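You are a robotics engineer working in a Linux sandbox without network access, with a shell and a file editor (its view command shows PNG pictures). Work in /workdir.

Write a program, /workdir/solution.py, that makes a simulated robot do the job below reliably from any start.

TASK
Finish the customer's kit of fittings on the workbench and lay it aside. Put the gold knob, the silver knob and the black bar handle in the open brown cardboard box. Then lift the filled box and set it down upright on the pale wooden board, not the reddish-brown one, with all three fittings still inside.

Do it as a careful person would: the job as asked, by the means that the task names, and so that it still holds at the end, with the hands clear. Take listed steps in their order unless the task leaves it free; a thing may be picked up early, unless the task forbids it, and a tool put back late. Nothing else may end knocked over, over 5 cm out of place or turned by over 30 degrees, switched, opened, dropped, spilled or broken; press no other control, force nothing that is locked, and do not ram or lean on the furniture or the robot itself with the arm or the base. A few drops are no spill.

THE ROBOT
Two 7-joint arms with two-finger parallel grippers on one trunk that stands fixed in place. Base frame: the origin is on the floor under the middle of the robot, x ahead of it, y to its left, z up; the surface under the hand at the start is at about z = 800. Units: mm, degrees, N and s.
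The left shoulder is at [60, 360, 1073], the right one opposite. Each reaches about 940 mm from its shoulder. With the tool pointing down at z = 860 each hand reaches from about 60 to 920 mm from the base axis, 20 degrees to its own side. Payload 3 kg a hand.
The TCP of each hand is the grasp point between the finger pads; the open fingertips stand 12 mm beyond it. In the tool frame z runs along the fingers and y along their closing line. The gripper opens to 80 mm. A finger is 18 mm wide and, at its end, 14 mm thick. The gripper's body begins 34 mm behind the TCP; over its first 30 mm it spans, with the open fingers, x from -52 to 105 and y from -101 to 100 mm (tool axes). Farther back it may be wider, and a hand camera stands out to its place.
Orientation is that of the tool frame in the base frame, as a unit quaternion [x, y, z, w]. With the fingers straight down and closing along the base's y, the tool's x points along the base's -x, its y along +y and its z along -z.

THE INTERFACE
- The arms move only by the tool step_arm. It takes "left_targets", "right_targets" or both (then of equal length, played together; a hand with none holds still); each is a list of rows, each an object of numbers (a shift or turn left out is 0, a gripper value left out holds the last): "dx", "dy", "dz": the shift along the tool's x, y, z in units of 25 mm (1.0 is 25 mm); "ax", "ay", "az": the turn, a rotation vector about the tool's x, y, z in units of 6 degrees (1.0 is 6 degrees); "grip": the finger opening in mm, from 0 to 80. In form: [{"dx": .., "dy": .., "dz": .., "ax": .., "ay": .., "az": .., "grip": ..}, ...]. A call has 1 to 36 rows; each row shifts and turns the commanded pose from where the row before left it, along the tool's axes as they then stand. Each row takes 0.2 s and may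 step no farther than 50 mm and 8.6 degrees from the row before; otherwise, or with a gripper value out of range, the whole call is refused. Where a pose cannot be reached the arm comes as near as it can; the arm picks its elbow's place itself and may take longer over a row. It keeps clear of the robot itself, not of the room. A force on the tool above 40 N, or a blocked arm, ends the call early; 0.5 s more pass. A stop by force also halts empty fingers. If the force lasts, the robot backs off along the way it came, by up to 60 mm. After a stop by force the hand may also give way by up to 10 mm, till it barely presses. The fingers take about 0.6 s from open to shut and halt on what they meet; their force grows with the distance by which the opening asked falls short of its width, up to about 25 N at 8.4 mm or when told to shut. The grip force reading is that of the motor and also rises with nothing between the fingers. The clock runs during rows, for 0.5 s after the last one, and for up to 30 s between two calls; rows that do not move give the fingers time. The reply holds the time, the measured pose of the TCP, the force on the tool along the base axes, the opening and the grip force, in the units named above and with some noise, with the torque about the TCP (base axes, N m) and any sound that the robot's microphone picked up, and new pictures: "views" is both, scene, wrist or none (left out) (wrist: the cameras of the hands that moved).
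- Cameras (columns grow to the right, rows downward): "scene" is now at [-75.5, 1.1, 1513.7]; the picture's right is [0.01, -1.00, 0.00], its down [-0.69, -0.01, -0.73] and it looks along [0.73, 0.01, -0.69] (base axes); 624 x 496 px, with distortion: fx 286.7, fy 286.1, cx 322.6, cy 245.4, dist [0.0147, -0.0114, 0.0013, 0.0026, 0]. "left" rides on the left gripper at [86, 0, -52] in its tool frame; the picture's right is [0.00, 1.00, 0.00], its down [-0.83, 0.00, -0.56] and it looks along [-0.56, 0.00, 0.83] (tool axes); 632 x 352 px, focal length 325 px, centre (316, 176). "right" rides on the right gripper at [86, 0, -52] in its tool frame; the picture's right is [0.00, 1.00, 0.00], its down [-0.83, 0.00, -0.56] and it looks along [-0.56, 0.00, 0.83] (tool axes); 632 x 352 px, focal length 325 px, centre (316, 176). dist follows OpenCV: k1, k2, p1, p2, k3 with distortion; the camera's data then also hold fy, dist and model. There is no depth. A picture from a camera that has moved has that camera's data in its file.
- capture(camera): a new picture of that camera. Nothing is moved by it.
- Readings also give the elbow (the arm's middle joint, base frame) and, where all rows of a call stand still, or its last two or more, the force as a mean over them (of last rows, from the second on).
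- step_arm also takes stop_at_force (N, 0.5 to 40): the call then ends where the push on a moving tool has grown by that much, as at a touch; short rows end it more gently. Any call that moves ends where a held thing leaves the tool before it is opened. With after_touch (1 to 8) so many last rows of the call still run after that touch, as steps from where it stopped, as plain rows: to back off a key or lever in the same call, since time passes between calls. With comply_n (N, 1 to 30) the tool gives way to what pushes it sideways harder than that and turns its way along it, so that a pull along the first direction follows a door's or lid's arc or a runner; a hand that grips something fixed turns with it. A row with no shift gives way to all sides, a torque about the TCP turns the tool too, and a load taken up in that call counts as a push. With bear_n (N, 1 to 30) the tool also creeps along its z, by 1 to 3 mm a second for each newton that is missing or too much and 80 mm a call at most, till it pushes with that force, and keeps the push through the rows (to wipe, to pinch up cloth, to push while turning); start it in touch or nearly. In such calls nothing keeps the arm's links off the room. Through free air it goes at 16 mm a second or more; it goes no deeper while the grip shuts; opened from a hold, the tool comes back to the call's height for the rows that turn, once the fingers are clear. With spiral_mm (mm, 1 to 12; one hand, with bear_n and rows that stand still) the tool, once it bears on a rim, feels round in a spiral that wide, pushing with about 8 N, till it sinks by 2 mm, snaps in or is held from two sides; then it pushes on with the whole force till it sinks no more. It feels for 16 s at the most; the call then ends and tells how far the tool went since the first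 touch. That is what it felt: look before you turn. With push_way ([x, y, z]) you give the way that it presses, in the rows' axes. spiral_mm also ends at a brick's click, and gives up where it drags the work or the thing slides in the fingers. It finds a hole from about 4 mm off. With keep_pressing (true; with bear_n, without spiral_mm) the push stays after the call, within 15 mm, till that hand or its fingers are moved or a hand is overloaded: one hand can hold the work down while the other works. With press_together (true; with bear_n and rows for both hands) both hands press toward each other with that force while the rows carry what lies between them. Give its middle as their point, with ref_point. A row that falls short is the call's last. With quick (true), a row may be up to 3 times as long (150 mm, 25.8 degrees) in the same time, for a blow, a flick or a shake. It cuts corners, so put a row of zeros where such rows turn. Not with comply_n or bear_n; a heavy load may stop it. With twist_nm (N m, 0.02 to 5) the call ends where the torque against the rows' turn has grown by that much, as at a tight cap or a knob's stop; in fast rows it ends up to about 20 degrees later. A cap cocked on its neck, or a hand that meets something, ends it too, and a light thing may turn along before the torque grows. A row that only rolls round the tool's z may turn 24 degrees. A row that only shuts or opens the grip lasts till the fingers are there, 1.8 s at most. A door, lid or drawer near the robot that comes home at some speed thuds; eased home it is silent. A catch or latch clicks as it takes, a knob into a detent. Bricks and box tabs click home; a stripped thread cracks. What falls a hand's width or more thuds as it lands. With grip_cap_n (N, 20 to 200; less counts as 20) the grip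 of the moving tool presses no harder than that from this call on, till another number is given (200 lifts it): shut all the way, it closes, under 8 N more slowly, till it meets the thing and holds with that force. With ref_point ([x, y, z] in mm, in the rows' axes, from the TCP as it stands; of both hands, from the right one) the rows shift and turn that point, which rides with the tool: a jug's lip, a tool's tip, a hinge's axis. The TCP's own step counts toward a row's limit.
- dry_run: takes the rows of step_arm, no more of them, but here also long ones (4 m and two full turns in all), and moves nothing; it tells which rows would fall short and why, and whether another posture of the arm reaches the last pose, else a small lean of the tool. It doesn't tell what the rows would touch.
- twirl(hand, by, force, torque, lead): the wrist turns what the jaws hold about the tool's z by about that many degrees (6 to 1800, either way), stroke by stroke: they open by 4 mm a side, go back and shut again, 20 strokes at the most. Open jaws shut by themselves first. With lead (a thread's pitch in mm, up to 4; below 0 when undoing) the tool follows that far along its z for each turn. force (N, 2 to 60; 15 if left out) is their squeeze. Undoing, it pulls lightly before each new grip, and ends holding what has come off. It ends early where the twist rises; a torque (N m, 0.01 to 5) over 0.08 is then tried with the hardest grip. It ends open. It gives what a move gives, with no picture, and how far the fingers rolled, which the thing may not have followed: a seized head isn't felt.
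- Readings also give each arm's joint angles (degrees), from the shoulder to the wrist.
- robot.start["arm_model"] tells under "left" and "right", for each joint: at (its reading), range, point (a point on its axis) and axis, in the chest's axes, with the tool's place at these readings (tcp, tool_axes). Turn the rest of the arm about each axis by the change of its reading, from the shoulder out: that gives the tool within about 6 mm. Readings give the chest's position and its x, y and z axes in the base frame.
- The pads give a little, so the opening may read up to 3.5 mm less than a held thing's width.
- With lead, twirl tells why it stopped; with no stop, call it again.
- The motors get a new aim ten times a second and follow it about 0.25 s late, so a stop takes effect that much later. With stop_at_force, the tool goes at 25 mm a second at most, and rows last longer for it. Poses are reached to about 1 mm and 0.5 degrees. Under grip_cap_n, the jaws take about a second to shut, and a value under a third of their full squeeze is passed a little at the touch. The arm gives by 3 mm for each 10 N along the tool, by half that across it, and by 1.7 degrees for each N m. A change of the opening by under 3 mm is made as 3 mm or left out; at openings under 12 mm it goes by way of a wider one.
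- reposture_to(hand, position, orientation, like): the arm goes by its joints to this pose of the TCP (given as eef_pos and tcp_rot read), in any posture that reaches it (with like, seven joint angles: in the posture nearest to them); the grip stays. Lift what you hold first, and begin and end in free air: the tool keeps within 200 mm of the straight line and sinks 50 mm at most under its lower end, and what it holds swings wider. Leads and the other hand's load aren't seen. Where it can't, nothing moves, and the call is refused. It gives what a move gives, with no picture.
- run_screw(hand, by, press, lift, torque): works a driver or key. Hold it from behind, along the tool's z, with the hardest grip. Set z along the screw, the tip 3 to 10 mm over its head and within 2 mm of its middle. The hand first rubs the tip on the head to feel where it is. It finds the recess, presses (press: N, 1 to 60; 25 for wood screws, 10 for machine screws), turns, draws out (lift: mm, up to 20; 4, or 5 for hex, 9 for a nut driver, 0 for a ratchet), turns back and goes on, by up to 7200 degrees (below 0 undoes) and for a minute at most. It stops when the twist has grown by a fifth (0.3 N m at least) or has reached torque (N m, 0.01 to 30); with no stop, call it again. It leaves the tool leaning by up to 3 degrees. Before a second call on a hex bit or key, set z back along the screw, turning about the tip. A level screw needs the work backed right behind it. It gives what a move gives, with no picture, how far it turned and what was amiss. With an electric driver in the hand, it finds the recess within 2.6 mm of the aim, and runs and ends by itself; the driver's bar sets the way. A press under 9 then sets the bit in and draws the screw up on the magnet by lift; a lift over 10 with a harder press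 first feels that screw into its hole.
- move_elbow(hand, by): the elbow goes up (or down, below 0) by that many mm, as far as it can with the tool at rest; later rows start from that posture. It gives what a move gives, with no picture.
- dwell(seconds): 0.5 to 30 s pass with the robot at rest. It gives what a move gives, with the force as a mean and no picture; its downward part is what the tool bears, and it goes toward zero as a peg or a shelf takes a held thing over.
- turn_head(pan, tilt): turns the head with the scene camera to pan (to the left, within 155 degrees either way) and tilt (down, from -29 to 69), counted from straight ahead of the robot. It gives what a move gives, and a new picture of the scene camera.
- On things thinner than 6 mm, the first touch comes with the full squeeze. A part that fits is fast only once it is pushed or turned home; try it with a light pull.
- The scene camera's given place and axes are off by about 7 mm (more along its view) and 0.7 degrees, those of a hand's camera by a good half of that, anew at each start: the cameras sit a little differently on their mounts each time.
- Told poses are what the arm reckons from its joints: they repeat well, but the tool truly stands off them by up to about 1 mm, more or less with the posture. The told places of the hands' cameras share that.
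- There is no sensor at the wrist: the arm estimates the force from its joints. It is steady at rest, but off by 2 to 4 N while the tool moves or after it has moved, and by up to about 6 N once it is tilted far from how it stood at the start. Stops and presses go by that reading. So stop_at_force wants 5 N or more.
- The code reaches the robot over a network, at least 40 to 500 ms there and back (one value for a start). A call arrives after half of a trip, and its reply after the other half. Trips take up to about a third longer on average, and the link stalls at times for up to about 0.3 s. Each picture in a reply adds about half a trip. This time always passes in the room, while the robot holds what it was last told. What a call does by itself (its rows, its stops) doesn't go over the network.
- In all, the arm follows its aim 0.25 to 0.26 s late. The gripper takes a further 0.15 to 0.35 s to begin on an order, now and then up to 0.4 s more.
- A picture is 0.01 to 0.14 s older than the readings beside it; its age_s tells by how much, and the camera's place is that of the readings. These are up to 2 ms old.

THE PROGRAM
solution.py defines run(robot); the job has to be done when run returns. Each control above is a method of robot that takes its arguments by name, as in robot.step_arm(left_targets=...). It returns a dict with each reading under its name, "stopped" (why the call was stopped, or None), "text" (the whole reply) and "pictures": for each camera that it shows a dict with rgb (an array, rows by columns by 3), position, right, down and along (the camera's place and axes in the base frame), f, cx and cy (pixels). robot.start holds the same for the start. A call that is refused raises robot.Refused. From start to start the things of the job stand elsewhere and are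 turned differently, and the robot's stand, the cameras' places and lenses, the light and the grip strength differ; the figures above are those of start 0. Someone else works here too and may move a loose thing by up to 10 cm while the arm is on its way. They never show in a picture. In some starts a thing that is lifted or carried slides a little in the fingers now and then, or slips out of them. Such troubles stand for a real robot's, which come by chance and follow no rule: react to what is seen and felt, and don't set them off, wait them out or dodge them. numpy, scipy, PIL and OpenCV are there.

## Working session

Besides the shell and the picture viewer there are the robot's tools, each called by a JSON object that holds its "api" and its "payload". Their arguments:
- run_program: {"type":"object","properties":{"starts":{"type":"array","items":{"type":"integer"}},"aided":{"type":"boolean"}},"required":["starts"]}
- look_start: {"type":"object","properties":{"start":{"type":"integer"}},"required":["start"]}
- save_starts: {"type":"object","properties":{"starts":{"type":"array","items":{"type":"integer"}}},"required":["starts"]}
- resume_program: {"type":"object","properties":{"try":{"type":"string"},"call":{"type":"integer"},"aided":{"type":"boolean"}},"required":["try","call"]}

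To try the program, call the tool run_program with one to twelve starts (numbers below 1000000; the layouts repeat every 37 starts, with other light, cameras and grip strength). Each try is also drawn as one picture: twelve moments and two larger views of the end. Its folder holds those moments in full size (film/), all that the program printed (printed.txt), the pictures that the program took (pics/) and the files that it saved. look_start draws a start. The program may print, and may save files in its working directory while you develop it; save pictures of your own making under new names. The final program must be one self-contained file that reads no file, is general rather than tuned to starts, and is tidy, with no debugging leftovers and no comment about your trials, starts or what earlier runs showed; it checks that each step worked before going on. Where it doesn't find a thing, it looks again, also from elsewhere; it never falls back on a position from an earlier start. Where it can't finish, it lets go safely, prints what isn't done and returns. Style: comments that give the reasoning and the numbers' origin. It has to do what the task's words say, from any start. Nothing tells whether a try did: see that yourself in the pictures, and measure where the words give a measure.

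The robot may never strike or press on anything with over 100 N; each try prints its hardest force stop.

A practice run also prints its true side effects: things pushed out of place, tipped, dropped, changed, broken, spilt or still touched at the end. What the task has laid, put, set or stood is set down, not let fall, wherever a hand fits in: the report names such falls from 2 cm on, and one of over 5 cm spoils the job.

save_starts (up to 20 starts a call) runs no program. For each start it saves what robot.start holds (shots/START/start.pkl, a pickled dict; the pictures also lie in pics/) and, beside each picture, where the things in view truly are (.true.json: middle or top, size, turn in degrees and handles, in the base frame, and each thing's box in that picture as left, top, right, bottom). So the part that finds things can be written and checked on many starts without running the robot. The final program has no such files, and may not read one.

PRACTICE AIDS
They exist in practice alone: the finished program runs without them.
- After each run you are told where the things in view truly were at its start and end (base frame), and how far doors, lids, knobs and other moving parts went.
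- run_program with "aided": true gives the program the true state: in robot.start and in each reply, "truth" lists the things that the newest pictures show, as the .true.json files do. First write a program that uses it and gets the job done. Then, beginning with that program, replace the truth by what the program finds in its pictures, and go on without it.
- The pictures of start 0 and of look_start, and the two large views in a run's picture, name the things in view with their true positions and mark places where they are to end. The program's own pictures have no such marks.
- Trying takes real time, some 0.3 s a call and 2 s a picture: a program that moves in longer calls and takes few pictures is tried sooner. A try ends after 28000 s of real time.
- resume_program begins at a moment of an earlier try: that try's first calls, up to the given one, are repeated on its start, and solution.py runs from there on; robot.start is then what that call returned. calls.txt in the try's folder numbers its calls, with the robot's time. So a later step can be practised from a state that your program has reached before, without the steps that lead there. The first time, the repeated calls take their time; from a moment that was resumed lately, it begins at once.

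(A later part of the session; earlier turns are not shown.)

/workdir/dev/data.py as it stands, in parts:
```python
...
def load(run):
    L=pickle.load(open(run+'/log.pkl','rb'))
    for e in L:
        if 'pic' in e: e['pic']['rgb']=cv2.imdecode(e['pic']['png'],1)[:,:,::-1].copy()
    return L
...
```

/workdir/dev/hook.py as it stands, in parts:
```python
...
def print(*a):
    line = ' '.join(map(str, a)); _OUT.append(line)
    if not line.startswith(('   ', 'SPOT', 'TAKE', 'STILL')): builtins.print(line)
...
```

```bash
cd /workdir && cat src/f_plan.py
```

```text
# ---------------------------------------------------------------------------- planning

# A grasp: the tool's pose in the thing's frame, the thing's width there, the opening that the
# fingers come and go with, whether the thing narrows upward and so can wedge out of them, and how
# far aside the hand comes down, so that one finger draws the thing to the middle as they shut.
Grasp = namedtuple("Grasp", "pose width opening wedges aside", defaults=(False, 0))
# Pitching lifts the camera over a wall of the box and lengthens the reach.
PITCHES = (0, 10, 20, 30, -10)
# To stand a lying knob up, the hand takes it across its head, at this yaw in the knob's frame and
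# with the greatest pitch. Then it pitches the other way, as far as the camera clears the bench.
RIGHTING_YAW, RIGHTING_PITCH = 270, -35
# Clearances, least and ample. The box and the fittings are placed to about 3 mm by a close look.
FROM_WALL, FROM_THING = (4.5, 14.0), (3.0, 12.0)
# A plain way to pack a fitting costs about 2, and one with the least clearance twice about 10.
AWKWARD = 13.0


class History:
    """What has happened to a thing so far."""

    def __init__(self):
        self.tried = []                  # the poses at which a hand went for it
        self.landings = []               # where it came to lie in the box, in the box's frame
        self.handled = False             # whether it may have fallen over
        self.set_by_hand = False         # whether it was set down, and hasn't been taken since
        self.turns_left = 6              # tries at standing it up


def cheapest(choices):
    """The possible ones of these choices, whose first item is their cost, best first."""
    possible = [choice for choice in choices if choice[0] < np.inf]
    return sorted(possible, key=lambda choice: choice[0])


def likeness(pose, failed):
    """A cost for being turned and pitched like poses that have failed."""
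    return sum(3 * np.exp(-(wrap(pose[3] - old[3]) / 30) ** 2 - ((pose[4] - old[4]) / 15) ** 2)
               for old in failed)


def held_pose(place, grasp):
    """The tool's pose when it holds, by this grasp, a thing that stands at this place."""
    return np.array([*to_base(place, grasp.pose[:3]), place[3] + grasp.pose[3], grasp.pose[4]])


def coming_down(place, grasp):
    """The tool's pose and the opening with which it comes down on a thing at this place."""
    pose = held_pose(place, grasp)
    pose[:3] += about_z(pose[3]) @ [0, grasp.aside, 0]
    return pose, min(grasp.opening + 2 * abs(grasp.aside), 80)


def held_place(pose, grasp):
    """Where the thing is when the tool holds it by this grasp at this pose."""
    yaw = pose[3] - grasp.pose[3]
    return np.array([*(pose[:3] - about_z(yaw) @ grasp.pose[:3]), yaw])


def under(height, points, pose):
    """Those of the tool's points that come lower than this height at the pose, thinned."""
    points = points @ tool_axes(*pose[3:]).T + pose[:3]
    return thinned(points[points[:, 2] < height])


def gaps(points, others):
    """For each set of points, its least distance from these things, as seen from above."""
    if not others:
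        return np.full(points.shape[:-2], np.inf)
    tree = cKDTree(np.vstack([thinned(body(other), 2.0) for other in others])[:, :2])
    return tree.query(points[..., :2], distance_upper_bound=FROM_THING[1])[0].min(axis=-1)


def beside(thing, things, names=(*FITTINGS, "board")):
    """The other things of these names that stand on the same ground: in the box, or out of it."""
    return [other for other in things.values() if other.name in names and other.name != thing.name
            and contains(things["box"], other) == contains(things["box"], thing)]


def low_grasp(hold, pitch):
    """The grasp with the fingertips on the ground and the fingers' middle line through the hold.

    A standing knob is widest at the ground, where pitched fingers have only a corner."""
    c, s = np.cos(np.radians(pitch)), abs(np.sin(np.radians(pitch)))
    height, wedges = 12 * c + 9 * s, hold.z == 0
    back = np.sign(pitch) * (12 * s - 9 * c if wedges else (height - hold.z) * s / c)
    point = about_z(hold.yaw) @ [back, 0, height] + [hold.x, hold.y, 0]
    return Grasp(np.array([*point, hold.yaw, pitch]), hold.width, hold.width + 15, wedges)


def grasps(hand, thing, things, view, tried):
    """The ways for this hand to take the thing where it lies, each with a cost, cheapest first.

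    Those like the poses already tried in vain cost more."""
    box, found = things["box"], []
    side = -1 if contains(box, thing) else 1
    asides = (0, -10, 10, -20, 20) if contains(box, thing) else (0,)
    for hold, pitch, aside in product(thing.lie.holds, PITCHES, asides):
        grasp = low_grasp(hold, pitch)._replace(aside=aside)
        pose, opening = coming_down(thing.place, grasp)
        cost = hold.cost + (pitch / 20) ** 2 + (aside / 10) ** 2
        if grasp.wedges and pitch:
            # A corner holds only within 2 mm of the knob's middle; each failure speaks against it.
            cost += (2 + (pitch / 12) ** 2) * (1 + len(tried) / 2)
        cost += likeness(pose, tried)
        cost += strain_from_above(hand, pose[:3], *pose[3:])
        if cost == np.inf:
            continue
        fingers = finger_points(opening)
        low = under(box.place[2] + BOX_HEIGHT + 5, np.vstack([HAND_POINTS, fingers]), pose)
        from_wall = (side * outside(to_own(box.place, low), BOX - WALL / 2)).min() - WALL / 2
        # Nothing else may stand where the fingers come down, nor between them.
        swept = np.vstack([finger_points(gap) for gap in np.linspace(opening, hold.width, 3)])
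        tips = under(thing.place[2] + KNOB_HEIGHT + 3, swept, pose)
        cost += tightness(from_wall, *FROM_WALL)
        cost += tightness(gaps(tips, beside(thing, things)), *FROM_THING)
        if cost == np.inf:
            continue
        # Edges in the picture, where the fingers are to come down, tell of a rag or a tool.
        lanes = np.vstack([patch((12, 10), 2, (0, y * (opening / 2 + 9.5))) for y in (-1, 1)])
        lanes = to_base(np.array([*pose[:2], thing.place[2], pose[3]]), lanes)
        found.append((float(cost + 30 * view.marked(lanes).mean()), grasp))
    return cheapest(found)


def places_in_box(hand, thing, grasp, things, landings):
    """Where in the box this hand can set the thing down by this grasp, with costs.

    The gripper is 200 mm wide and sinks under the rim, so it has to lie roughly along the box,
    and the TCP stays within 32 mm of the box's middle in that direction."""
    box, found = things["box"], []
    packed = [other for other in things.values()
              if other.name in FITTINGS and other.name != thing.name and contains(box, other)]
    grid = np.array(list(product(range(-32, 33, 4), range(-72, 73, 6), [WALL])), float)
    fingers = finger_points(grasp.opening)
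    for yaw in (turn + flip for turn in range(-30, 31, 10) for flip in (90, 270)):
        pose = np.array([0, 0, grasp.pose[2], yaw, grasp.pose[4]])
        place = held_place(pose, grasp)
        load = thinned(to_base(place, thing.lie.edges.point))
        low = np.vstack([load, under(BOX_HEIGHT + 1, np.vstack([HAND_POINTS, fingers]), pose)])
        room = BOX - WALL - np.maximum(low.max(axis=0) + grid, -low.min(axis=0) - grid)[:, :2]
        tcp = to_base(box.place, grid + pose[:3])
        cost = (tightness(room.min(axis=1), *FROM_WALL)
                + strain_from_above(hand, tcp, box.place[3] + yaw, pose[4]))
        spots, cost = grid[cost < np.inf], cost[cost < np.inf]
        if len(spots) == 0:
            continue
        tips = np.vstack([load, under(KNOB_HEIGHT + 3, fingers, pose)])
        cost += tightness(gaps(to_base(box.place, spots[:, None] + tips), packed), *FROM_THING)
        # A thing that fell in isn't left about where it fell, but is given a fresh place.
        for landing in landings:
            apart = np.linalg.norm((spots + load.mean(axis=0) - landing)[:, :2], axis=1)
            cost += np.maximum(80 - apart, 0) / 1.5
        if thing.name != "bar handle":
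            # The knobs go toward one end and off the middle line, to leave the handle a lane.
            ends = [np.sign(to_own(box.place, other.place[:3])[0]) for other in packed]
            along = spots[:, 0] * ends[0] if ends else np.abs(spots[:, 0])
            cost += (32 - along) / 12 + np.maximum(45 - np.abs(spots[:, 1]), 0) / 20
        best = cost.argmin()
        found.append((cost[best], np.array([*to_base(box.place, spots[best] + place[:3]),
                                            box.place[3] + place[3]])))
    return cheapest(found)


def carry_route(thing, grasp, start, end, box):
    """The poses that lead from where a fitting is taken: up, to the box's side, over it, down.

    At the side the hand has done its turning, and the fitting is still 20 mm short of the box."""
    load, over = to_base(held_place(end, grasp), thing.lie.edges.point), at_height(end, TRAVEL)
    for back in np.linspace(0, [*(start - end)[:2], 0], 31):
        if outside(to_own(box.place, load + back), BOX).min() > 20:
            break
    return [at_height(start, TRAVEL), over + [*back, 0, 0], over, end]


def packing_plans(thing, things, view, history):
    """The ways to get the fitting into the box: (cost, hand, grasp, poses), cheapest first."""
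    ways = [(cost, hand, grasp) for hand in SHOULDER
            for cost, grasp in grasps(hand, thing, things, view, history.tried)]
    plans, ends = [], {}
    for cost, hand, grasp in cheapest(ways):
        if len(plans) >= 8 and cost > cheapest(plans)[2][0]:
            break
        # All round a standing knob, the grasps of one pitch fit into the same places.
        key = (hand, grasp.pose[4], *(() if len(thing.lie.yaws) == 1 else grasp.pose))
        if key not in ends:
            places = places_in_box(hand, thing, grasp, things, history.landings)
            ends[key] = [(extra, held_pose(place, grasp)) for extra, place in places[:3]]
        start, _ = coming_down(thing.place, grasp)
        plans += [(cost + extra + abs(way(hand, start, end)[3]) / 180, hand, grasp,
                   [start, *carry_route(thing, grasp, start, end, things["box"])])
                  for extra, end in ends[key]]
    return cheapest(plans)


def clutter(moved, things, views):
    """Points of the bench that aren't seen to be bare in these wide pictures.

    The ground under the thing that is to be moved, and under its shadow, is known to be bare."""
    cells = np.array(list(product(range(380, 1000, 6), range(-520, 521, 6), [BENCH])))
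    views = [view.only(~view.cover(body(things["box"]))) for view in views]
    doubtful = (np.any([view.marked(cells) for view in views], axis=0)
                | ~np.any([view.shows(cells) for view in views], axis=0))
    own = np.abs(moved.lie.edges.point[:, :2]).max(axis=0)
    return cells[doubtful & (outside(to_own(moved.place, cells), own) > 25)]


def release_poses(hand, pitch, load, things, doubtful, span):
    """Where over bare bench the hand, so pitched, can let go of its load, with costs.

    The lowest point of hand and load stays 4 mm over the bench. The bench is only known to be
    there within the span, and a knob that lands on its side rolls, so they lie well inside."""
    box, found = things["box"], []
    points = np.vstack([HAND_POINTS, finger_points(50), load])
    z = BENCH + 4 - (points @ tool_axes(0, pitch)[2]).min()
    spots = np.array(list(product(range(500, 861, 20), range(-400, 401, 20), [z])))
    inward = np.minimum(spots[:, :2] - span[0], span[1] - spots[:, :2]).min(axis=1)
    others = [thinned(body(other)) for other in things.values() if other.name == "board"]
    tree = cKDTree(np.vstack([doubtful, *others])[:, :2])
    for yaw in range(0, 360, 30):
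        pose = np.array([0, 0, z, yaw, pitch])
        # The tools on the bench are under 35 mm high. The knob needs some room to come to rest.
        low = thinned(np.vstack([under(BENCH + 35, points, pose), ring(35, 0)]), 12)
        high = thinned(under(box.place[2] + BOX_HEIGHT + 10, points, pose), 12)
        near = tree.query(spots[:, None, :2] + low[:, :2], distance_upper_bound=20)[0].min(axis=1)
        from_box = outside(to_own(box.place, spots[:, None] + np.vstack([low, high])), BOX)
        # Taking it up again is easy with the hand's half width between it and the box.
        cost = (tightness(near, 6, 20) + tightness(from_box.min(axis=1), 12, 30)
                + tightness(inward, 20, 90) + strain_from_above(hand, spots, yaw, pitch)
                + tightness(outside(to_own(box.place, spots), BOX), 50, 120))
        found += [(c, pose + [*spot[:2], 0, 0, 0]) for c, spot in zip(cost, spots)]
    return cheapest(found)


def standing_plans(thing, things, view, tried, *ground):
    """The ways to stand a fallen knob up: (cost, hand, grasp, poses), cheapest first.

    Turned by 65 degrees, a lying knob leans by 39 and settles on its head when it is let go.
    Where no grasp for that fits, it is first laid in the open, turned so that one does."""
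    ways, plans = [], []
    for hand in SHOULDER:
        for cost, grasp in grasps(hand, thing, things, view, tried):
            top = np.array(thing.lie.top) @ tool_axes(*grasp.pose[3:])
            before, after = (np.degrees(np.arccos(np.clip(tool_axes(0, pitch)[2] @ top, -1, 1)))
                             for pitch in (grasp.pose[4], RIGHTING_PITCH))
            ways.append((cost, hand, grasp, RIGHTING_PITCH) if before - after > 60
                        else (cost + 14, hand, grasp, grasp.pose[4]))
    for cost, hand, grasp, pitch in cheapest(ways)[:4]:
        start, _ = coming_down(thing.place, grasp)
        load = (thing.lie.edges.point - grasp.pose[:3]) @ tool_axes(*grasp.pose[3:])
        ends = []
        for extra, end in release_poses(hand, pitch, load, things, *ground)[:1000]:
            if pitch != RIGHTING_PITCH:
                extra += strain(hand, end[:3], end[3] - grasp.pose[3] + RIGHTING_YAW, max(PITCHES))
            ends.append((extra + np.linalg.norm((end - start)[:2]) / 100
                         + abs(way(hand, start, end)[3]) / 120, end))
        plans += [(cost + extra, hand, grasp,
                   [start, at_height(start, TRAVEL), at_height(end, TRAVEL), end])
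                  for extra, end in cheapest(ends)[:3]]
    return cheapest(plans)


def bare_places(things, doubtful):
    """Places on the bench that the box could be shifted to, with costs.

    The best are bare, clear of the job's other things, and where both hands reach in with ease:
    some 650 mm straight ahead."""
    box = things["box"]
    others = [thinned(body(other)) for other in things.values()
              if other.name != "box" and not contains(box, other)]
    others = np.vstack(others + [np.zeros((1, 3))])
    found = []
    for x, y, turn in product(range(570, 791, 20), range(-160, 161, 20), range(-75, 91, 15)):
        place = np.array([x, y, BENCH, box.place[3] + turn])
        cost = (tightness(outside(to_own(place, others), BOX).min(), 15, 60)
                + (outside(to_own(place, doubtful), BOX) < 10).sum() / 4
                + ((x - 650) ** 2 + y ** 2) / 70 ** 2 + (turn / 90) ** 2)
        found.append((float(cost), place))
    return cheapest(found)


def with_box_at(place, things):
    """The things as they stand once the box, with what is in it, has come to this place."""
    box, moved = things["box"], dict(things)
    for name, thing in things.items():
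        if name == "box" or name in FITTINGS and contains(box, thing):
            moved[name] = thing._replace(place=np.array([
                *to_base(place, to_own(box.place, thing.place[:3])),
                thing.place[3] + place[3] - box.place[3]]))
    return moved


def box_plans(things, goal):
    """The ways to carry the box by a wall to the goal: (cost, hand, grasp, poses), cheapest first.

    The fingers take the wall opposite the point of balance, or the box would swing in them. A
    long wall is nearer to that point, and so it takes little more than half the torque."""
    box, found = things["box"], []
    # A fitting weighs about a sixth of the filled box.
    balance = sum((to_own(box.place, things[name].place[:3])[:2] / 6 for name in FITTINGS
                   if name in things and contains(box, things[name])), np.zeros(2))
    for hand, axis, side, flip, pitch, end_turn in product(
            SHOULDER, (0, 1), (-1, 1), (0, 180), PITCHES[:4], (0, 180)):
        point = balance.copy()
        point[axis] = side * (BOX[axis] - WALL / 2)
        # As deep a grip as leaves 5 mm between the hand and the rim.
        z = BOX_HEIGHT + 5 - (HAND_POINTS @ tool_axes(0, pitch)[2]).min()
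        grasp = Grasp(np.array([*point, z, flip + 90 * (1 - axis), pitch]), WALL, 40)
        start, end = held_pose(box.place, grasp), held_pose(goal + [0, 0, 0, end_turn], grasp)
        turn = way(hand, start, end)[3]
        # The box turns about its own middle, so that it sweeps the least room.
        poses = [held_pose(np.array([*(box.place[:2] + share * (goal - box.place)[:2]),
                                     BENCH + BOX_LIFT, box.place[3] + share * turn]), grasp)
                 for share in np.linspace(0, 1, int(abs(turn) / 15) + 2)]
        poses = [start, *poses, end]
        cost = (max(strain(hand, pose[:3], *pose[3:]) for pose in poses) + 8 * (1 - axis)
                + (pitch / 15) ** 2 + (turn / 90) ** 2)
        found.append((float(cost), hand, grasp, poses))
    return cheapest(found)


def viewpoints(hand, now, point, height, axis=None):
    """Poses from which the hand's camera sees the point from this height, with costs.

    The best look nearly straight down, with the picture's long side along the axis."""
    found = []
    for yaw, pitch in product(range(0, 360, 10), (0, 10, 25)):
        axes = tool_axes(yaw, pitch)
        sight = axes @ CAMERA_SIGHT
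        pose = np.array([*(point + sight * height / sight[2] - axes @ CAMERA_MOUNT), yaw, pitch])
        cost = strain(hand, pose[:3], yaw, pitch) + ((25 - pitch) / 12) ** 2
        cost += np.abs(way(hand, now, pose)[3]) / 120 + max(450 - pose[0], 0) / 30
        if axis is not None:
            cost += (wrap(yaw + 90 - axis, 180) / 30) ** 2
        found.append((float(cost), pose))
    return cheapest(found)
```

```bash
cd /workdir && ls runs/032_start121 && cat runs/032_start121/printed.txt | head -60; wc -l runs/032_start121/trace.txt; cat dev/hook.py; cat dev/e9.py
```

```text
calls.txt
film
film.png
log.pkl
pics
printed.txt
solution.py
trace.txt
DROP gold knob tip [ 712.  105.  930. -179.   20.] own [210.  76. 130.]
Trying again: dropped for practice
DROP silver knob tip [ 637. -142.  940.  140.   57.] own [-39. 146. 140.]
Trying again: dropped for practice
No use trying again now: the silver knob is nowhere to be seen
DROP bar handle tip [ 747.  114.  930. -172.   20.] own [220.  41. 130.]
Trying again: dropped for practice
Shifting the box, to get the bar handle into it.
Trying again: the box isn't where it was
Shifting the box, to get the bar handle into it.
Trying again: the hand met something over the box
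Shifting the box, to get the bar handle into it.
Trying again: the box slides in the fingers
Shifting the box, to get the bar handle into it.
Trying again: the box isn't where it was
Trying again: the box isn't where it was
Trying again: the box isn't where it was
Shifting the box, to get the bar handle into it.
Trying again: the box slides in the fingers
Trying again: the box isn't where it was
Trying again: the box isn't where it was
Trying again: the box isn't where it was
Trying again: the box isn't where it was
Trying again: the box isn't where it was
Trying again: the box isn't where it was
Trying again: the box isn't where it was
Trying again: the box isn't where it was
Trying again: the box isn't where it was
Trying again: the box isn't where it was
No use trying again now: the silver knob is nowhere to be seen
Trying again: the box isn't where it was
The way down isn't free for the bar handle; looking at the box again.
Trying again: the hand finds no place for the bar handle
Trying again: the box isn't where it was
Shifting the box, to get the bar handle into it.
Trying again: the box slides in the fingers
Shifting the box, to get the bar handle into it.
Trying again: the hand met something over the box
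Shifting the box, to get the bar handle into it.
Trying again: the box slides in the fingers
Shifting the box, to get the bar handle into it.
The way down isn't free for the bar handle; looking at the box again.
The way down isn't free for the bar handle; looking at the box again.
The way down isn't free for the bar handle; looking at the box again.
Trying again: the bar handle doesn't go in
Trying again: the box isn't where it was
The way down isn't free for the bar handle; looking at the box again.
No use trying again now: the box is nowhere to be seen
Trying again: the box isn't where it was
Trying again: the box isn't where it was
Trying again: the box isn't where it was
Trying again: the box isn't where it was
Trying again: the box isn't where it was
Trying again: the box isn't where it was
Trying again: the box isn't where it was
Trying again: the box isn't where it was
Trying again: the box isn't where it was
Trying again: the box isn't where it was
No use trying again now: the silver knob is nowhere to be seen
Trying again: the box isn't where it was
1133 runs/032_start121/trace.txt


# ======== development logging
import pickle, time
_run = run
_LOG = []
_SHORT = {'open order box': 'box', 'bar handle': 'bar handle', 'pale shelf blank': 'board', 'cabinet knob': 'knob'}
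class _Proxy:
    def __init__(s, r): s._r = r; s.start = r.start; s.Refused = r.Refused; s.last = r.start
    def __getattr__(s, n):
        f = getattr(s._r, n)
        def g(**k):
            out = f(**k)
            if n == 'dry_run':
                if 'fall short' in out['text']: print('   dry:', out['text'][:150])
                return out
            s.last = out
            h = 'left' if 'left_targets' in k else 'right'
            rows = k.get(h + '_targets', [])
            print(f"   #{len(_LOG)} t{out['time']:.0f} {h[0]} n{len(rows)} {out[h+'_eef_pos']} op {out[h+'_opening']} F {out[h+'_wrist_force']} T {out[h+'_ft_torque']}", 'guard' * ('stop_at_force' in k), (out['stopped'] or '')[:110], out.get('sound', ''), 'PIC' * ('views' in k))
            if 'views' in k:
                p = dict(out['pictures'][h]); p['png'] = cv2.imencode('.png', p.pop('rgb')[:, :, ::-1])[1]
                a = _JOB[0].arms[h]
                _LOG.append(dict(hand=h, pic=p, truth=out.get('truth'), pos=out[h+'_eef_pos'], rot=out[h+'_tcp_rot'], opening=out[h+'_opening'], mount=a.mount, bench=a.bench_tone, time=out['time'],
                                 known={n: ([i for i, l in enumerate(KINDS[n].lies) if l is t.lie][0], t.place.copy()) for n, t in _JOB[0].things.items()}, spots=[]))
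            return out
        return g
_JOB = []; np.set_printoptions(suppress=True)
_init, _spot, _take, _still, _find = Job.__init__, Job.spot, Job.take, stands_still, find
_BEST = []
def find(*a):
    r = _find(*a); _BEST.extend(r); return r
def _i(s, r): _JOB.append(s); _init(s, r)
def _s(s, name, views, near=None):
    _BEST.clear(); t = _spot(s, name, views, near); msg = 'none'
    if t:
        sc = [c for c, x in _BEST if x is t][0]
        msg = f"{t.place.round(1)} lie{[i for i, l in enumerate(KINDS[name].lies) if l is t.lie][0]} sc {sc:.2f}"
        T = [x for x in (s.arm.robot.last.get('truth') or []) if _SHORT.get(x['name'], '?') in name]
        c = to_base(t.place, [0, 13 * (name == 'bar handle'), 0])
        if T:
            x = min(T, key=lambda x: np.linalg.norm(x['centre'][:2] - c[:2]))
            msg += f" err {np.linalg.norm(x['centre'][:2] - c[:2]):.1f} z {x['foot_top_z']} tilt {x['tilt']}"
    if _LOG: _LOG[-1]['spots'].append((name, near))
    print('SPOT', name, msg); return t
def _t(s, thing, grasp):
    print('TAKE', thing.name, s.arm.hand, grasp.pose.round(1)); _take(s, thing, grasp)
def stands_still(view, box):
    r = _still(view, box); e = box.lie.edges
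    print('STILL', r, [np.round(fit(view, Edges(*(v[np.abs(e.tangent[:, a]) > 0.9] for v in e)), box.place)[1:], 2).tolist() for a in (0, 1)]); return r
Job.__init__, Job.spot, Job.take = _i, _s, _t
import builtins
_OUT = []
def print(*a):
    line = ' '.join(map(str, a)); _OUT.append(line)
    if not line.startswith(('   ', 'SPOT', 'TAKE', 'STILL')): builtins.print(line)
def run(robot):
    try: _run(_Proxy(robot))
    finally:
        pickle.dump(_LOG, open('log.pkl', 'wb')); open('trace.txt', 'w').write('\n'.join(_OUT) + '\n')

_put = Job.put_in; _DONE = set(); _RNG = []
def _p(s, thing, grasp):
    if thing.name in _DONE: return _put(s, thing, grasp)
    if not _RNG: _RNG.append(np.random.default_rng(int(abs(s.arm.robot.start['left_eef_pos'][0] * 10)) + SEED))
    rng = _RNG[0]; _DONE.add(thing.name); arm = s.arm
    up, gate, over, end = s.route_into_box(thing, grasp)
    mode = rng.choice(MODES[thing.name])
    if mode == 'none': return _put(s, thing, grasp)
    at = gate + (over - gate) * rng.uniform(0.45, 1) if 'box' in mode else up + way(arm.hand, up, gate) * rng.uniform(0.1, 1)
    if 'tip' in mode:
        for d in (rng.uniform(50, 60), -55):
            t = at + [0, 0, 10, 0, d]
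            if -40 < t[4] < 62 and arm.reaches(up, t): at = t; break
    print('DROP', thing.name, mode, at.round(), 'own', to_own(s.things['box'].place, at[:3]).round())
    s.carry(up, at, step=25)
    arm.grip(46); arm.grip(0)
    raise Snag('dropped for practice')
Job.put_in = _p
SEED = 0
MODES = {'gold knob': ['tip', 'tip', 'bench'], 'silver knob': ['tip'], 'bar handle': ['bench', 'tip', 'none']}
```

```bash
cd /workdir && sed -n 1,260p runs/032_start121/trace.txt | cut -c1-190 | grep -v "^   #.*n[0-9]* .*op .* T \[.*\]    $" | head -230
```

```text
   #0 t5 l n1 [559.9, 289.9, 1209.9] op 80.0 F [1.4, -0.6, -0.3] T [0.28, -0.04, -0.07]    PIC
   #1 t11 r n1 [559.8, -290.5, 1210.1] op 80.0 F [-0.8, -0.9, -0.9] T [0.24, -0.09, -0.06]    PIC
   #2 t14 l n1 [560.1, 290.0, 1209.8] op 80.0 F [0.8, -0.8, -0.2] T [0.22, -0.03, -0.06]    PIC
   #3 t17 r n1 [560.0, -289.6, 1210.0] op 80.0 F [0.2, -1.1, 0.0] T [0.14, -0.07, -0.13]    PIC
SPOT box [ 777.5 -111.4  800.    89.2] lie0 sc 0.47 err 6.4 z [800.0, 880.0] tilt 0
SPOT board [ 661.8 -371.4  800.   164.3] lie0 sc 0.75 err 2.7 z [800.0, 812.0] tilt 0
SPOT gold knob [599.4 410.  800.    0. ] lie0 sc 0.60 err 2.6 z [800.0, 826.0] tilt 0
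SPOT silver knob [ 614. -148.  800.    0.] lie0 sc 0.58 err 2.0 z [800.0, 826.0] tilt 0
SPOT bar handle [714.9 302.6 800.  274.2] lie0 sc 0.47 err 3.2 z [800.0, 812.0] tilt 0
   #4 t36 r n1 [776.6, -112.1, 1057.2] op 80.0 F [0.1, 0.1, 1.2] T [0.03, -0.01, -0.02]    PIC
SPOT box [ 783.8 -107.1  800.    88.9] lie0 sc 0.54 err 1.2 z [800.0, 880.0] tilt 0
   #5 t48 l n1 [618.6, 410.4, 957.2] op 80.0 F [0.8, -0.9, -1.2] T [0.21, 0.07, -0.09]    PIC
SPOT gold knob [600.9 409.9 800.    0. ] lie0 sc 0.50 err 1.1 z [800.0, 826.0] tilt 0
STILL True [[0.0, 0.0], [0.0, 0.0]]
TAKE gold knob left [  3.8   2.2  14.4 210.   20. ]
   #6 t58 l n1 [604.8, 412.5, 930.3] op 46.0 F [0.2, 0.1, 1.0] T [0.18, 0.01, 0.08]    PIC
STILL True [[0.0, 0.0], [0.0, 0.0]]
   #7 t65 l n32 [606.5, 412.9, 822.8] op 46.0 F [0.8, 0.6, 0.3] T [0.15, 0.06, 0.18] guard   
   #7 t70 l n24 [606.1, 413.3, 814.7] op 46.0 F [0.5, 1.2, 0.8] T [0.03, -0.03, -0.02] guard stopped in row 19 (left hand): the force on the tool changed by as much as was asked; the command
   dry: left hand would fall short: row 3 (row 3: the arm is stretched; short by 20.0 mm and 4.0 degrees; no clear posture reaches the last pose from here; it
DROP gold knob tip [ 712.  105.  930. -179.   20.] own [210.  76. 130.]
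Trying again: dropped for practice
   #7 t106 r n1 [781.1, -107.2, 1056.7] op 80.0 F [1.3, 0.6, 1.0] T [0.0, 0.08, 0.06]    PIC
SPOT box [ 783.4 -107.   800.    88.9] lie0 sc 0.53 err 1.1 z [800.0, 880.0] tilt 0
   #8 t111 r n1 [689.2, 107.3, 956.1] op 80.0 F [0.2, -0.4, 0.7] T [0.14, -0.12, 0.1]    PIC
SPOT gold knob [706.4 106.2 800.    0. ] lie0 sc 0.63 err 0.4 z [800.0, 826.0] tilt 0
STILL True [[0.91, 0.15], [0.59, 0.35]]
   dry: right hand would fall short: row 2, 3 (row 2: the arm is stretched; short by 5.0 mm and 25.0 degrees; another posture of the arm reaches the last pose
   dry: right hand would fall short: row 2, 3, 4 (row 2: the arm is stretched; short by 5.0 mm and 25.0 degrees; another posture of the arm reaches the last p
   dry: right hand would fall short: row 2, 3, 4, 12 (row 2: the arm is stretched; short by 5.0 mm and 25.0 degrees; another posture of the arm reaches the la
TAKE gold knob right [  3.1  -3.1  14.4 135.   20. ]
   #9 t119 r n1 [709.5, 102.8, 930.2] op 46.0 F [0.2, 0.1, 0.6] T [0.08, -0.17, 0.03]    PIC
STILL True [[0.85, 0.14], [0.55, 0.3]]
   #10 t127 r n32 [709.2, 103.9, 821.3] op 46.0 F [-0.3, 0.1, 1.7] T [-0.01, -0.05, 0.04] guard   
   #10 t132 r n22 [709.6, 103.1, 814.0] op 46.2 F [-0.6, -0.1, 1.0] T [0.0, -0.05, 0.09] guard stopped in row 21 (right hand): the force on the tool changed by as much as was asked; the comm
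   #10 t142 r n1 [722.9, 71.7, 929.7] op 29.6 F [-0.3, -0.4, -0.1] T [0.18, -0.19, 0.05]    PIC
STILL True [[0.92, 0.16], [0.69, 0.41]]
   #11 t149 r n10 [806.5, -139.6, 833.6] op 29.6 F [0.5, 0.4, 1.6] T [0.14, -0.03, 0.07] guard   
   #11 t157 r n36 [806.4, -138.5, 818.1] op 29.6 F [0.2, -0.3, 1.3] T [0.02, 0.05, 0.21] guard stopped in row 35 (right hand): the force on the tool changed by as much as was asked; the comm
   #11 t165 r n1 [781.9, -107.4, 1056.6] op 45.6 F [1.4, 0.4, 1.4] T [0.13, 0.02, 0.07]    PIC
SPOT box [ 783.7 -106.9  800.    88.9] lie0 sc 0.51 err 1.3 z [800.0, 880.0] tilt 0
SPOT gold knob [ 802.7 -135.8  804.5    0. ] lie0 sc 0.66 err 0.4 z [804.0, 830.0] tilt 0
   #12 t170 r n1 [782.0, -106.3, 1056.2] op 45.6 F [0.8, 0.0, 1.2] T [0.11, -0.04, 0.14]    PIC
SPOT box [ 783.9 -106.8  800.    88.8] lie0 sc 0.48 err 1.5 z [800.0, 880.0] tilt 0
SPOT gold knob [ 802.8 -135.7  804.5    0. ] lie0 sc 0.66 err 0.4 z [804.0, 830.0] tilt 0
   #13 t175 r n1 [596.5, -144.1, 956.2] op 45.6 F [0.0, -1.0, 1.7] T [0.16, 0.02, 0.14]    PIC
SPOT silver knob [ 614.5 -145.9  800.     0. ] lie0 sc 0.60 err 0.5 z [800.0, 826.0] tilt 0
STILL True [[0.7, 0.61], [0.0, 0.0]]
TAKE silver knob right [ 0.  0. 12. 15.  0.]
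   #14 t184 r n1 [614.1, -145.9, 930.1] op 45.6 F [0.4, 0.3, 0.4] T [-0.1, -0.15, -0.04]    PIC
STILL True [[0.59, 0.47], [0.96, 0.15]]
   #15 t192 r n33 [613.3, -145.6, 817.2] op 45.6 F [-0.3, -0.4, 0.9] T [0.07, -0.05, 0.05] guard   
   #15 t196 r n18 [612.3, -145.8, 811.7] op 45.6 F [0.2, 0.4, 1.8] T [-0.05, -0.15, 0.1] guard stopped in row 17 (right hand): the force on the tool changed by as much as was asked; the comm
DROP silver knob tip [ 637. -142.  940.  140.   57.] own [-39. 146. 140.]
Trying again: dropped for practice
   #15 t223 r n1 [780.9, -106.4, 1057.0] op 46.4 F [-0.6, -0.1, 1.7] T [0.02, -0.14, 0.13]    PIC
SPOT box [ 783.6 -107.1  800.    88.9] lie0 sc 0.51 err 1.1 z [800.0, 880.0] tilt 0
SPOT gold knob [ 802.7 -135.8  804.5    0. ] lie0 sc 0.67 err 0.3 z [804.0, 830.0] tilt 0
   #16 t228 r n1 [620.1, -140.0, 956.6] op 46.4 F [-0.3, 0.5, 0.8] T [0.05, -0.2, 0.11]    PIC
SPOT silver knob none
   #17 t232 r n1 [642.9, -143.2, 1096.8] op 46.4 F [0.3, 0.2, 1.6] T [-0.02, 0.04, 0.11]    PIC
SPOT silver knob none
   #18 t236 r n1 [574.8, -151.5, 1096.4] op 46.4 F [0.5, 0.3, 0.2] T [0.02, -0.01, 0.16]    PIC
SPOT silver knob none
   #19 t241 r n1 [804.0, -150.1, 1096.2] op 46.4 F [0.7, 0.7, 0.2] T [-0.03, -0.06, -0.06]    PIC
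SPOT silver knob none
   #20 t253 l n1 [565.2, 150.4, 1096.2] op 46.0 F [2.4, -0.9, -0.3] T [0.17, 0.11, 0.01]    PIC
SPOT silver knob none
   #21 t261 r n1 [565.8, -450.5, 1096.8] op 46.4 F [-0.6, 0.4, 0.4] T [-0.18, -0.04, 0.04]    PIC
SPOT silver knob none
   #22 t271 l n1 [803.6, 152.7, 1098.3] op 46.0 F [0.5, 0.1, 0.9] T [0.11, 0.12, 0.05]    PIC
SPOT silver knob [976.8  76.9 800.  180. ] lie2 sc 0.35 err 274.8 z [804.0, 830.0] tilt 0
   #23 t283 r n1 [800.6, -456.3, 1095.9] op 46.4 F [-0.3, 0.0, 1.1] T [-0.06, -0.08, 0.11]    PIC
SPOT silver knob none
   #24 t292 l n1 [565.6, 451.1, 1096.8] op 46.0 F [0.8, -1.2, -0.3] T [0.28, -0.04, -0.18]    PIC
SPOT silver knob none
   #25 t298 l n1 [800.6, 454.2, 1096.6] op 46.0 F [-0.1, 0.2, 0.6] T [0.23, -0.08, -0.15]    PIC
SPOT silver knob none
No use trying again now: the silver knob is nowhere to be seen
   #26 t313 r n1 [780.8, -107.3, 1057.2] op 46.4 F [0.6, 0.5, 1.7] T [-0.12, -0.01, 0.09]    PIC
SPOT box [ 783.8 -106.8  800.    88.9] lie0 sc 0.51 err 1.5 z [800.0, 880.0] tilt 0
SPOT gold knob [ 802.6 -135.8  804.5    0. ] lie0 sc 0.65 err 0.4 z [804.0, 830.0] tilt 0
   #27 t327 l n1 [732.4, 309.5, 956.1] op 46.0 F [0.9, -1.0, -0.4] T [0.18, -0.07, -0.14]    PIC
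SPOT bar handle [717.  301.9 800.  274.5] lie0 sc 0.53 err 1.0 z [800.0, 812.0] tilt 0
STILL True [[0.0, 0.0], [0.0, 0.0]]
TAKE bar handle left [ 3.   0.  14.4  0.  20. ]
   #28 t336 l n1 [716.5, 297.9, 930.8] op 24.9 F [0.0, 0.0, 0.1] T [0.13, -0.13, -0.13]    PIC
STILL True [[0.0, 0.0], [0.0, 0.0]]
   #29 t344 l n32 [716.0, 302.1, 819.3] op 24.9 F [0.4, 0.2, 0.9] T [0.19, 0.03, 0.11] guard   
   #29 t348 l n19 [718.0, 299.9, 814.6] op 24.9 F [-0.7, -0.1, -0.4] T [0.18, -0.14, 0.11] guard stopped in row 17 (left hand): the force on the tool changed by as much as was asked; the com
   dry: left hand would fall short: row 4 (row 4: the arm is stretched; short by 26.0 mm and 13.0 degrees; no clear posture reaches the last pose from here; i
DROP bar handle tip [ 747.  114.  930. -172.   20.] own [220.  41. 130.]
Trying again: dropped for practice
   #29 t381 r n1 [781.2, -106.1, 1056.6] op 46.4 F [-0.5, 0.0, 0.4] T [0.21, -0.18, 0.14]    PIC
SPOT box [ 783.5 -106.7  800.    88.9] lie0 sc 0.51 err 1.4 z [800.0, 880.0] tilt 0
SPOT gold knob [ 802.7 -135.4  804.5    0. ] lie0 sc 0.66 err 0.7 z [804.0, 830.0] tilt 0
   #30 t397 l n1 [747.0, 97.7, 956.4] op 25.1 F [-0.2, 1.1, 0.0] T [-0.05, -0.08, -0.02]    PIC
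SPOT bar handle [746.7 113.  800.  185.5] lie0 sc 0.56 err 1.5 z [800.0, 812.0] tilt 0
STILL True [[0.79, 0.04], [0.6, 0.4]]
   #31 t404 l n1 [559.2, 289.3, 1210.4] op 25.1 F [0.2, -0.5, -0.5] T [0.18, -0.09, -0.03]    PIC
   #32 t408 r n1 [560.4, -290.2, 1209.4] op 46.4 F [-1.1, -0.1, 0.5] T [0.05, -0.29, -0.06]    PIC
Shifting the box, to get the bar handle into it.
TAKE box right [-4.7 97.8 51.   0.   0. ]
   #33 t420 r n1 [684.6, -109.1, 929.2] op 40.5 F [-0.1, 0.5, -0.1] T [-0.12, -0.13, -0.14]    PIC
STILL True [[0.88, 0.48], [0.0, 0.0]]
   #34 t425 r n21 [686.8, -109.8, 858.1] op 40.5 F [0.2, 0.1, 0.1] T [-0.05, 0.01, 0.08] guard   
   #34 t429 r n16 [685.7, -109.5, 851.0] op 40.5 F [1.3, 0.2, 1.2] T [0.05, -0.03, 0.0] guard   
   #34 t444 r n6 [686.8, 17.6, 891.1] op 4.0 F [-0.5, 0.4, -2.8] T [0.11, -0.27, 0.19] guard   
   #34 t453 r n36 [687.2, 18.1, 875.1] op 4.2 F [0.5, 0.2, 3.5] T [-0.34, -0.21, 0.13] guard   
   #34 t461 r n36 [686.8, 17.1, 857.2] op 6.3 F [0.8, 0.3, 4.2] T [-0.45, -0.13, 0.29] guard   
   #34 t466 r n20 [687.4, 17.4, 848.5] op 7.2 F [0.0, 1.6, 5.2] T [-0.64, -0.08, 0.09] guard   
   #34 t478 r n1 [689.7, -77.3, 1056.2] op 39.7 F [-0.4, 0.6, 0.4] T [-0.11, -0.15, 0.08]    PIC
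SPOT box [696.2 -72.  800.   -2.5] lie0 sc 0.39 err 8.3 z [800.0, 920.0] tilt 12
SPOT gold knob [659.6 -96.3 804.5   0. ] lie1 sc 0.27 err 2.4 z [824.0, 859.0] tilt 12
   #35 t490 l n1 [743.7, 95.0, 957.3] op 25.1 F [-0.1, 0.5, 0.0] T [-0.04, -0.04, 0.03]    PIC
SPOT bar handle [746.8 112.8 800.  185.5] lie0 sc 0.56 err 1.3 z [800.0, 812.0] tilt 0
STILL False [[0.3, 0.29], [0.87, 0.04]]
Trying again: the box isn't where it was
   #36 t504 r n1 [696.5, -70.8, 1056.5] op 39.7 F [-0.4, 0.3, 0.1] T [-0.2, -0.19, 0.09]    PIC
SPOT box [694.8 -71.3 800.  177.7] lie0 sc 0.39 err 6.8 z [800.0, 920.0] tilt 12
SPOT gold knob [659.2 -96.3 804.5   0. ] lie1 sc 0.32 err 2.3 z [824.0, 859.0] tilt 12
   #37 t518 l n1 [744.4, 95.3, 957.5] op 40.1 F [0.2, 0.9, -0.3] T [0.07, 0.06, -0.12]    PIC
SPOT bar handle [746.6 112.7 800.  185.5] lie0 sc 0.55 err 1.4 z [800.0, 812.0] tilt 0
STILL True [[0.41, 0.34], [0.0, 0.0]]
   #38 t525 l n1 [559.3, 289.9, 1209.4] op 40.1 F [0.6, -0.7, -1.3] T [0.2, 0.01, -0.11]    PIC
   #39 t531 r n1 [560.1, -290.0, 1209.8] op 39.7 F [-0.4, -0.9, -1.1] T [0.06, -0.01, 0.04]    PIC
Shifting the box, to get the bar handle into it.
TAKE box right [ -5.8 -97.8  51.    0.    0. ]
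   #40 t542 r n1 [685.2, -168.1, 930.7] op 39.7 F [0.6, 0.5, 0.9] T [-0.07, -0.05, 0.08]    PIC
STILL True [[0.99, 0.34], [0.0, 0.0]]
   #41 t547 r n22 [686.4, -169.2, 878.1] op 39.7 F [1.4, 1.4, 3.2] T [-0.08, 0.11, -0.04] guard stopped in row 19 (right hand): the force on the tool changed by as much as was asked; the com
Trying again: the hand met something over the box
   #41 t557 r n1 [695.2, -68.3, 1056.2] op 39.7 F [0.7, 1.6, 1.3] T [-0.11, -0.23, 0.03]    PIC
SPOT box [696.8 -62.2 800.  175.4] lie0 sc 0.40 err 6.8 z [800.0, 917.0] tilt 11
SPOT gold knob [657.7 -78.5 804.5   0. ] lie0 sc 0.34 err 3.4 z [822.0, 856.0] tilt 11
   #42 t568 l n1 [743.7, 95.3, 956.6] op 40.1 F [0.7, 0.3, -0.8] T [0.09, 0.03, 0.15]    PIC
SPOT bar handle [746.5 112.8 800.  185.5] lie0 sc 0.55 err 1.6 z [800.0, 812.0] tilt 0
STILL True [[0.39, 0.37], [0.84, 0.01]]
   #43 t575 l n1 [559.2, 289.8, 1209.4] op 40.1 F [1.0, -0.6, -0.2] T [0.1, 0.06, -0.08]    PIC
   #44 t579 r n1 [560.6, -289.7, 1208.9] op 39.7 F [0.5, -0.4, 0.1] T [-0.05, -0.07, -0.06]    PIC
Shifting the box, to get the bar handle into it.
```

View /workdir/runs/032_start121/film.png

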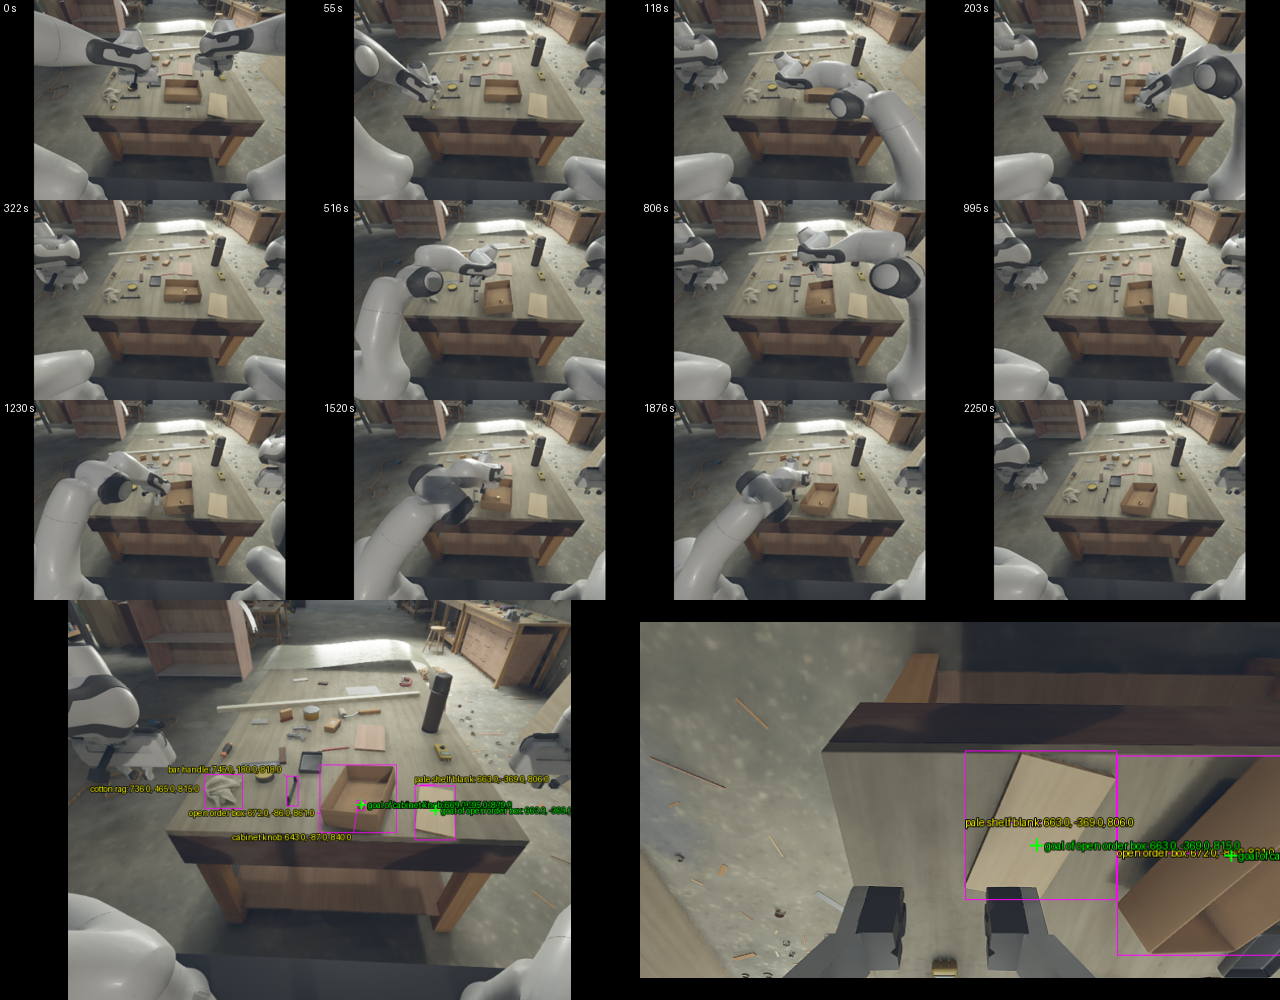

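```bash
cd /workdir && cat dev/pics.py; python3 dev/pics.py 032_start121:16 032_start121:17 032_start121:18 032_start121:19 032_start121:32 032_start121:33; python3 - <<'E'
import pickle
L=pickle.load(open('runs/032_start121/log.pkl','rb'))
for i in range(15,36):
    print(i,[(t['name'],t['centre'],t['tilt']) for t in (L[i]['truth'] or []) if 'knob' in t['name']])
E
```

```text
from show import *
# usage: pics.py run:index[:name] ... : draws what find() sees of that thing
ims=[]
for a in sys.argv[1:]:
    run,i,*name=a.split(':'); e=load('runs/'+run)[int(i)]; v=View(reply(e),e['hand'],e['mount'],e['bench']); F=[]
    K={n:Thing(n,KINDS[n].lies[l],p) for n,(l,p) in e['known'].items()}
    if name:
        n=FULL[name[0]]
        F=find(n,ground_view(v,K['box'],False) if 'box' in K else v,800,AREA_LOW,AREA_HIGH)
        if 'box' in K: F+=find(n,ground_view(v,K['box'],True),K['box'].place[2]+WALL,AREA_LOW,AREA_HIGH)
        print(a,[(round(float(s),2),[k for k,l in enumerate(KINDS[n].lies) if l is t.lie][0],t.place.round().tolist()) for s,t in sorted(F,key=lambda x:-x[0])[:3]])
    ims.append(draw(v,e['pic']['rgb'],[t for s,t in sorted(F,key=lambda x:-x[0])[:2]],(0,0,255)))
while len(ims)%2: ims.append(ims[0]*0)
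cv2.imwrite('dev/t.png',np.vstack([np.hstack(ims[i:i+2]) for i in range(0,len(ims),2)]))
15 [('cabinet knob', [803.0, -136.0, 817.0], 0), ('cabinet knob', [665.0, -112.0, 812.0], 104)]
16 [('cabinet knob', [803.0, -136.0, 817.0], 0), ('cabinet knob', [665.0, -112.0, 812.0], 104)]
17 [('cabinet knob', [803.0, -136.0, 817.0], 0), ('cabinet knob', [665.0, -112.0, 812.0], 104)]
18 [('cabinet knob', [803.0, -136.0, 817.0], 0), ('cabinet knob', [665.0, -112.0, 812.0], 104)]
19 [('cabinet knob', [803.0, -136.0, 817.0], 0), ('cabinet knob', [665.0, -112.0, 812.0], 104)]
20 [('cabinet knob', [803.0, -136.0, 817.0], 0), ('cabinet knob', [665.0, -112.0, 812.0], 104)]
21 [('cabinet knob', [803.0, -136.0, 817.0], 0), ('cabinet knob', [665.0, -112.0, 812.0], 104)]
22 [('cabinet knob', [803.0, -136.0, 817.0], 0), ('cabinet knob', [665.0, -112.0, 812.0], 104)]
23 [('cabinet knob', [803.0, -136.0, 817.0], 0), ('cabinet knob', [665.0, -112.0, 812.0], 104)]
24 [('cabinet knob', [803.0, -136.0, 817.0], 0), ('cabinet knob', [665.0, -112.0, 812.0], 104)]
25 [('cabinet knob', [803.0, -136.0, 817.0], 0), ('cabinet knob', [665.0, -112.0, 812.0], 104)]
26 [('cabinet knob', [803.0, -136.0, 817.0], 0), ('cabinet knob', [665.0, -112.0, 812.0], 104)]
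27 [('cabinet knob', [803.0, -136.0, 817.0], 0), ('cabinet knob', [665.0, -112.0, 812.0], 104)]
28 [('cabinet knob', [803.0, -136.0, 817.0], 0), ('cabinet knob', [665.0, -112.0, 812.0], 104)]
29 [('cabinet knob', [803.0, -136.0, 817.0], 0), ('cabinet knob', [665.0, -112.0, 812.0], 104)]
30 [('cabinet knob', [803.0, -136.0, 817.0], 0), ('cabinet knob', [665.0, -112.0, 812.0], 104)]
31 [('cabinet knob', [803.0, -136.0, 817.0], 0), ('cabinet knob', [665.0, -112.0, 812.0], 104)]
32 [('cabinet knob', [803.0, -136.0, 817.0], 0), ('cabinet knob', [665.0, -112.0, 812.0], 104)]
33 [('cabinet knob', [803.0, -136.0, 817.0], 0), ('cabinet knob', [665.0, -112.0, 812.0], 104)]
34 [('cabinet knob', [659.0, -94.0, 841.0], 12), ('cabinet knob', [665.0, -112.0, 812.0], 104)]
35 [('cabinet knob', [659.0, -94.0, 841.0], 12), ('cabinet knob', [665.0, -112.0, 812.0], 104)]
```

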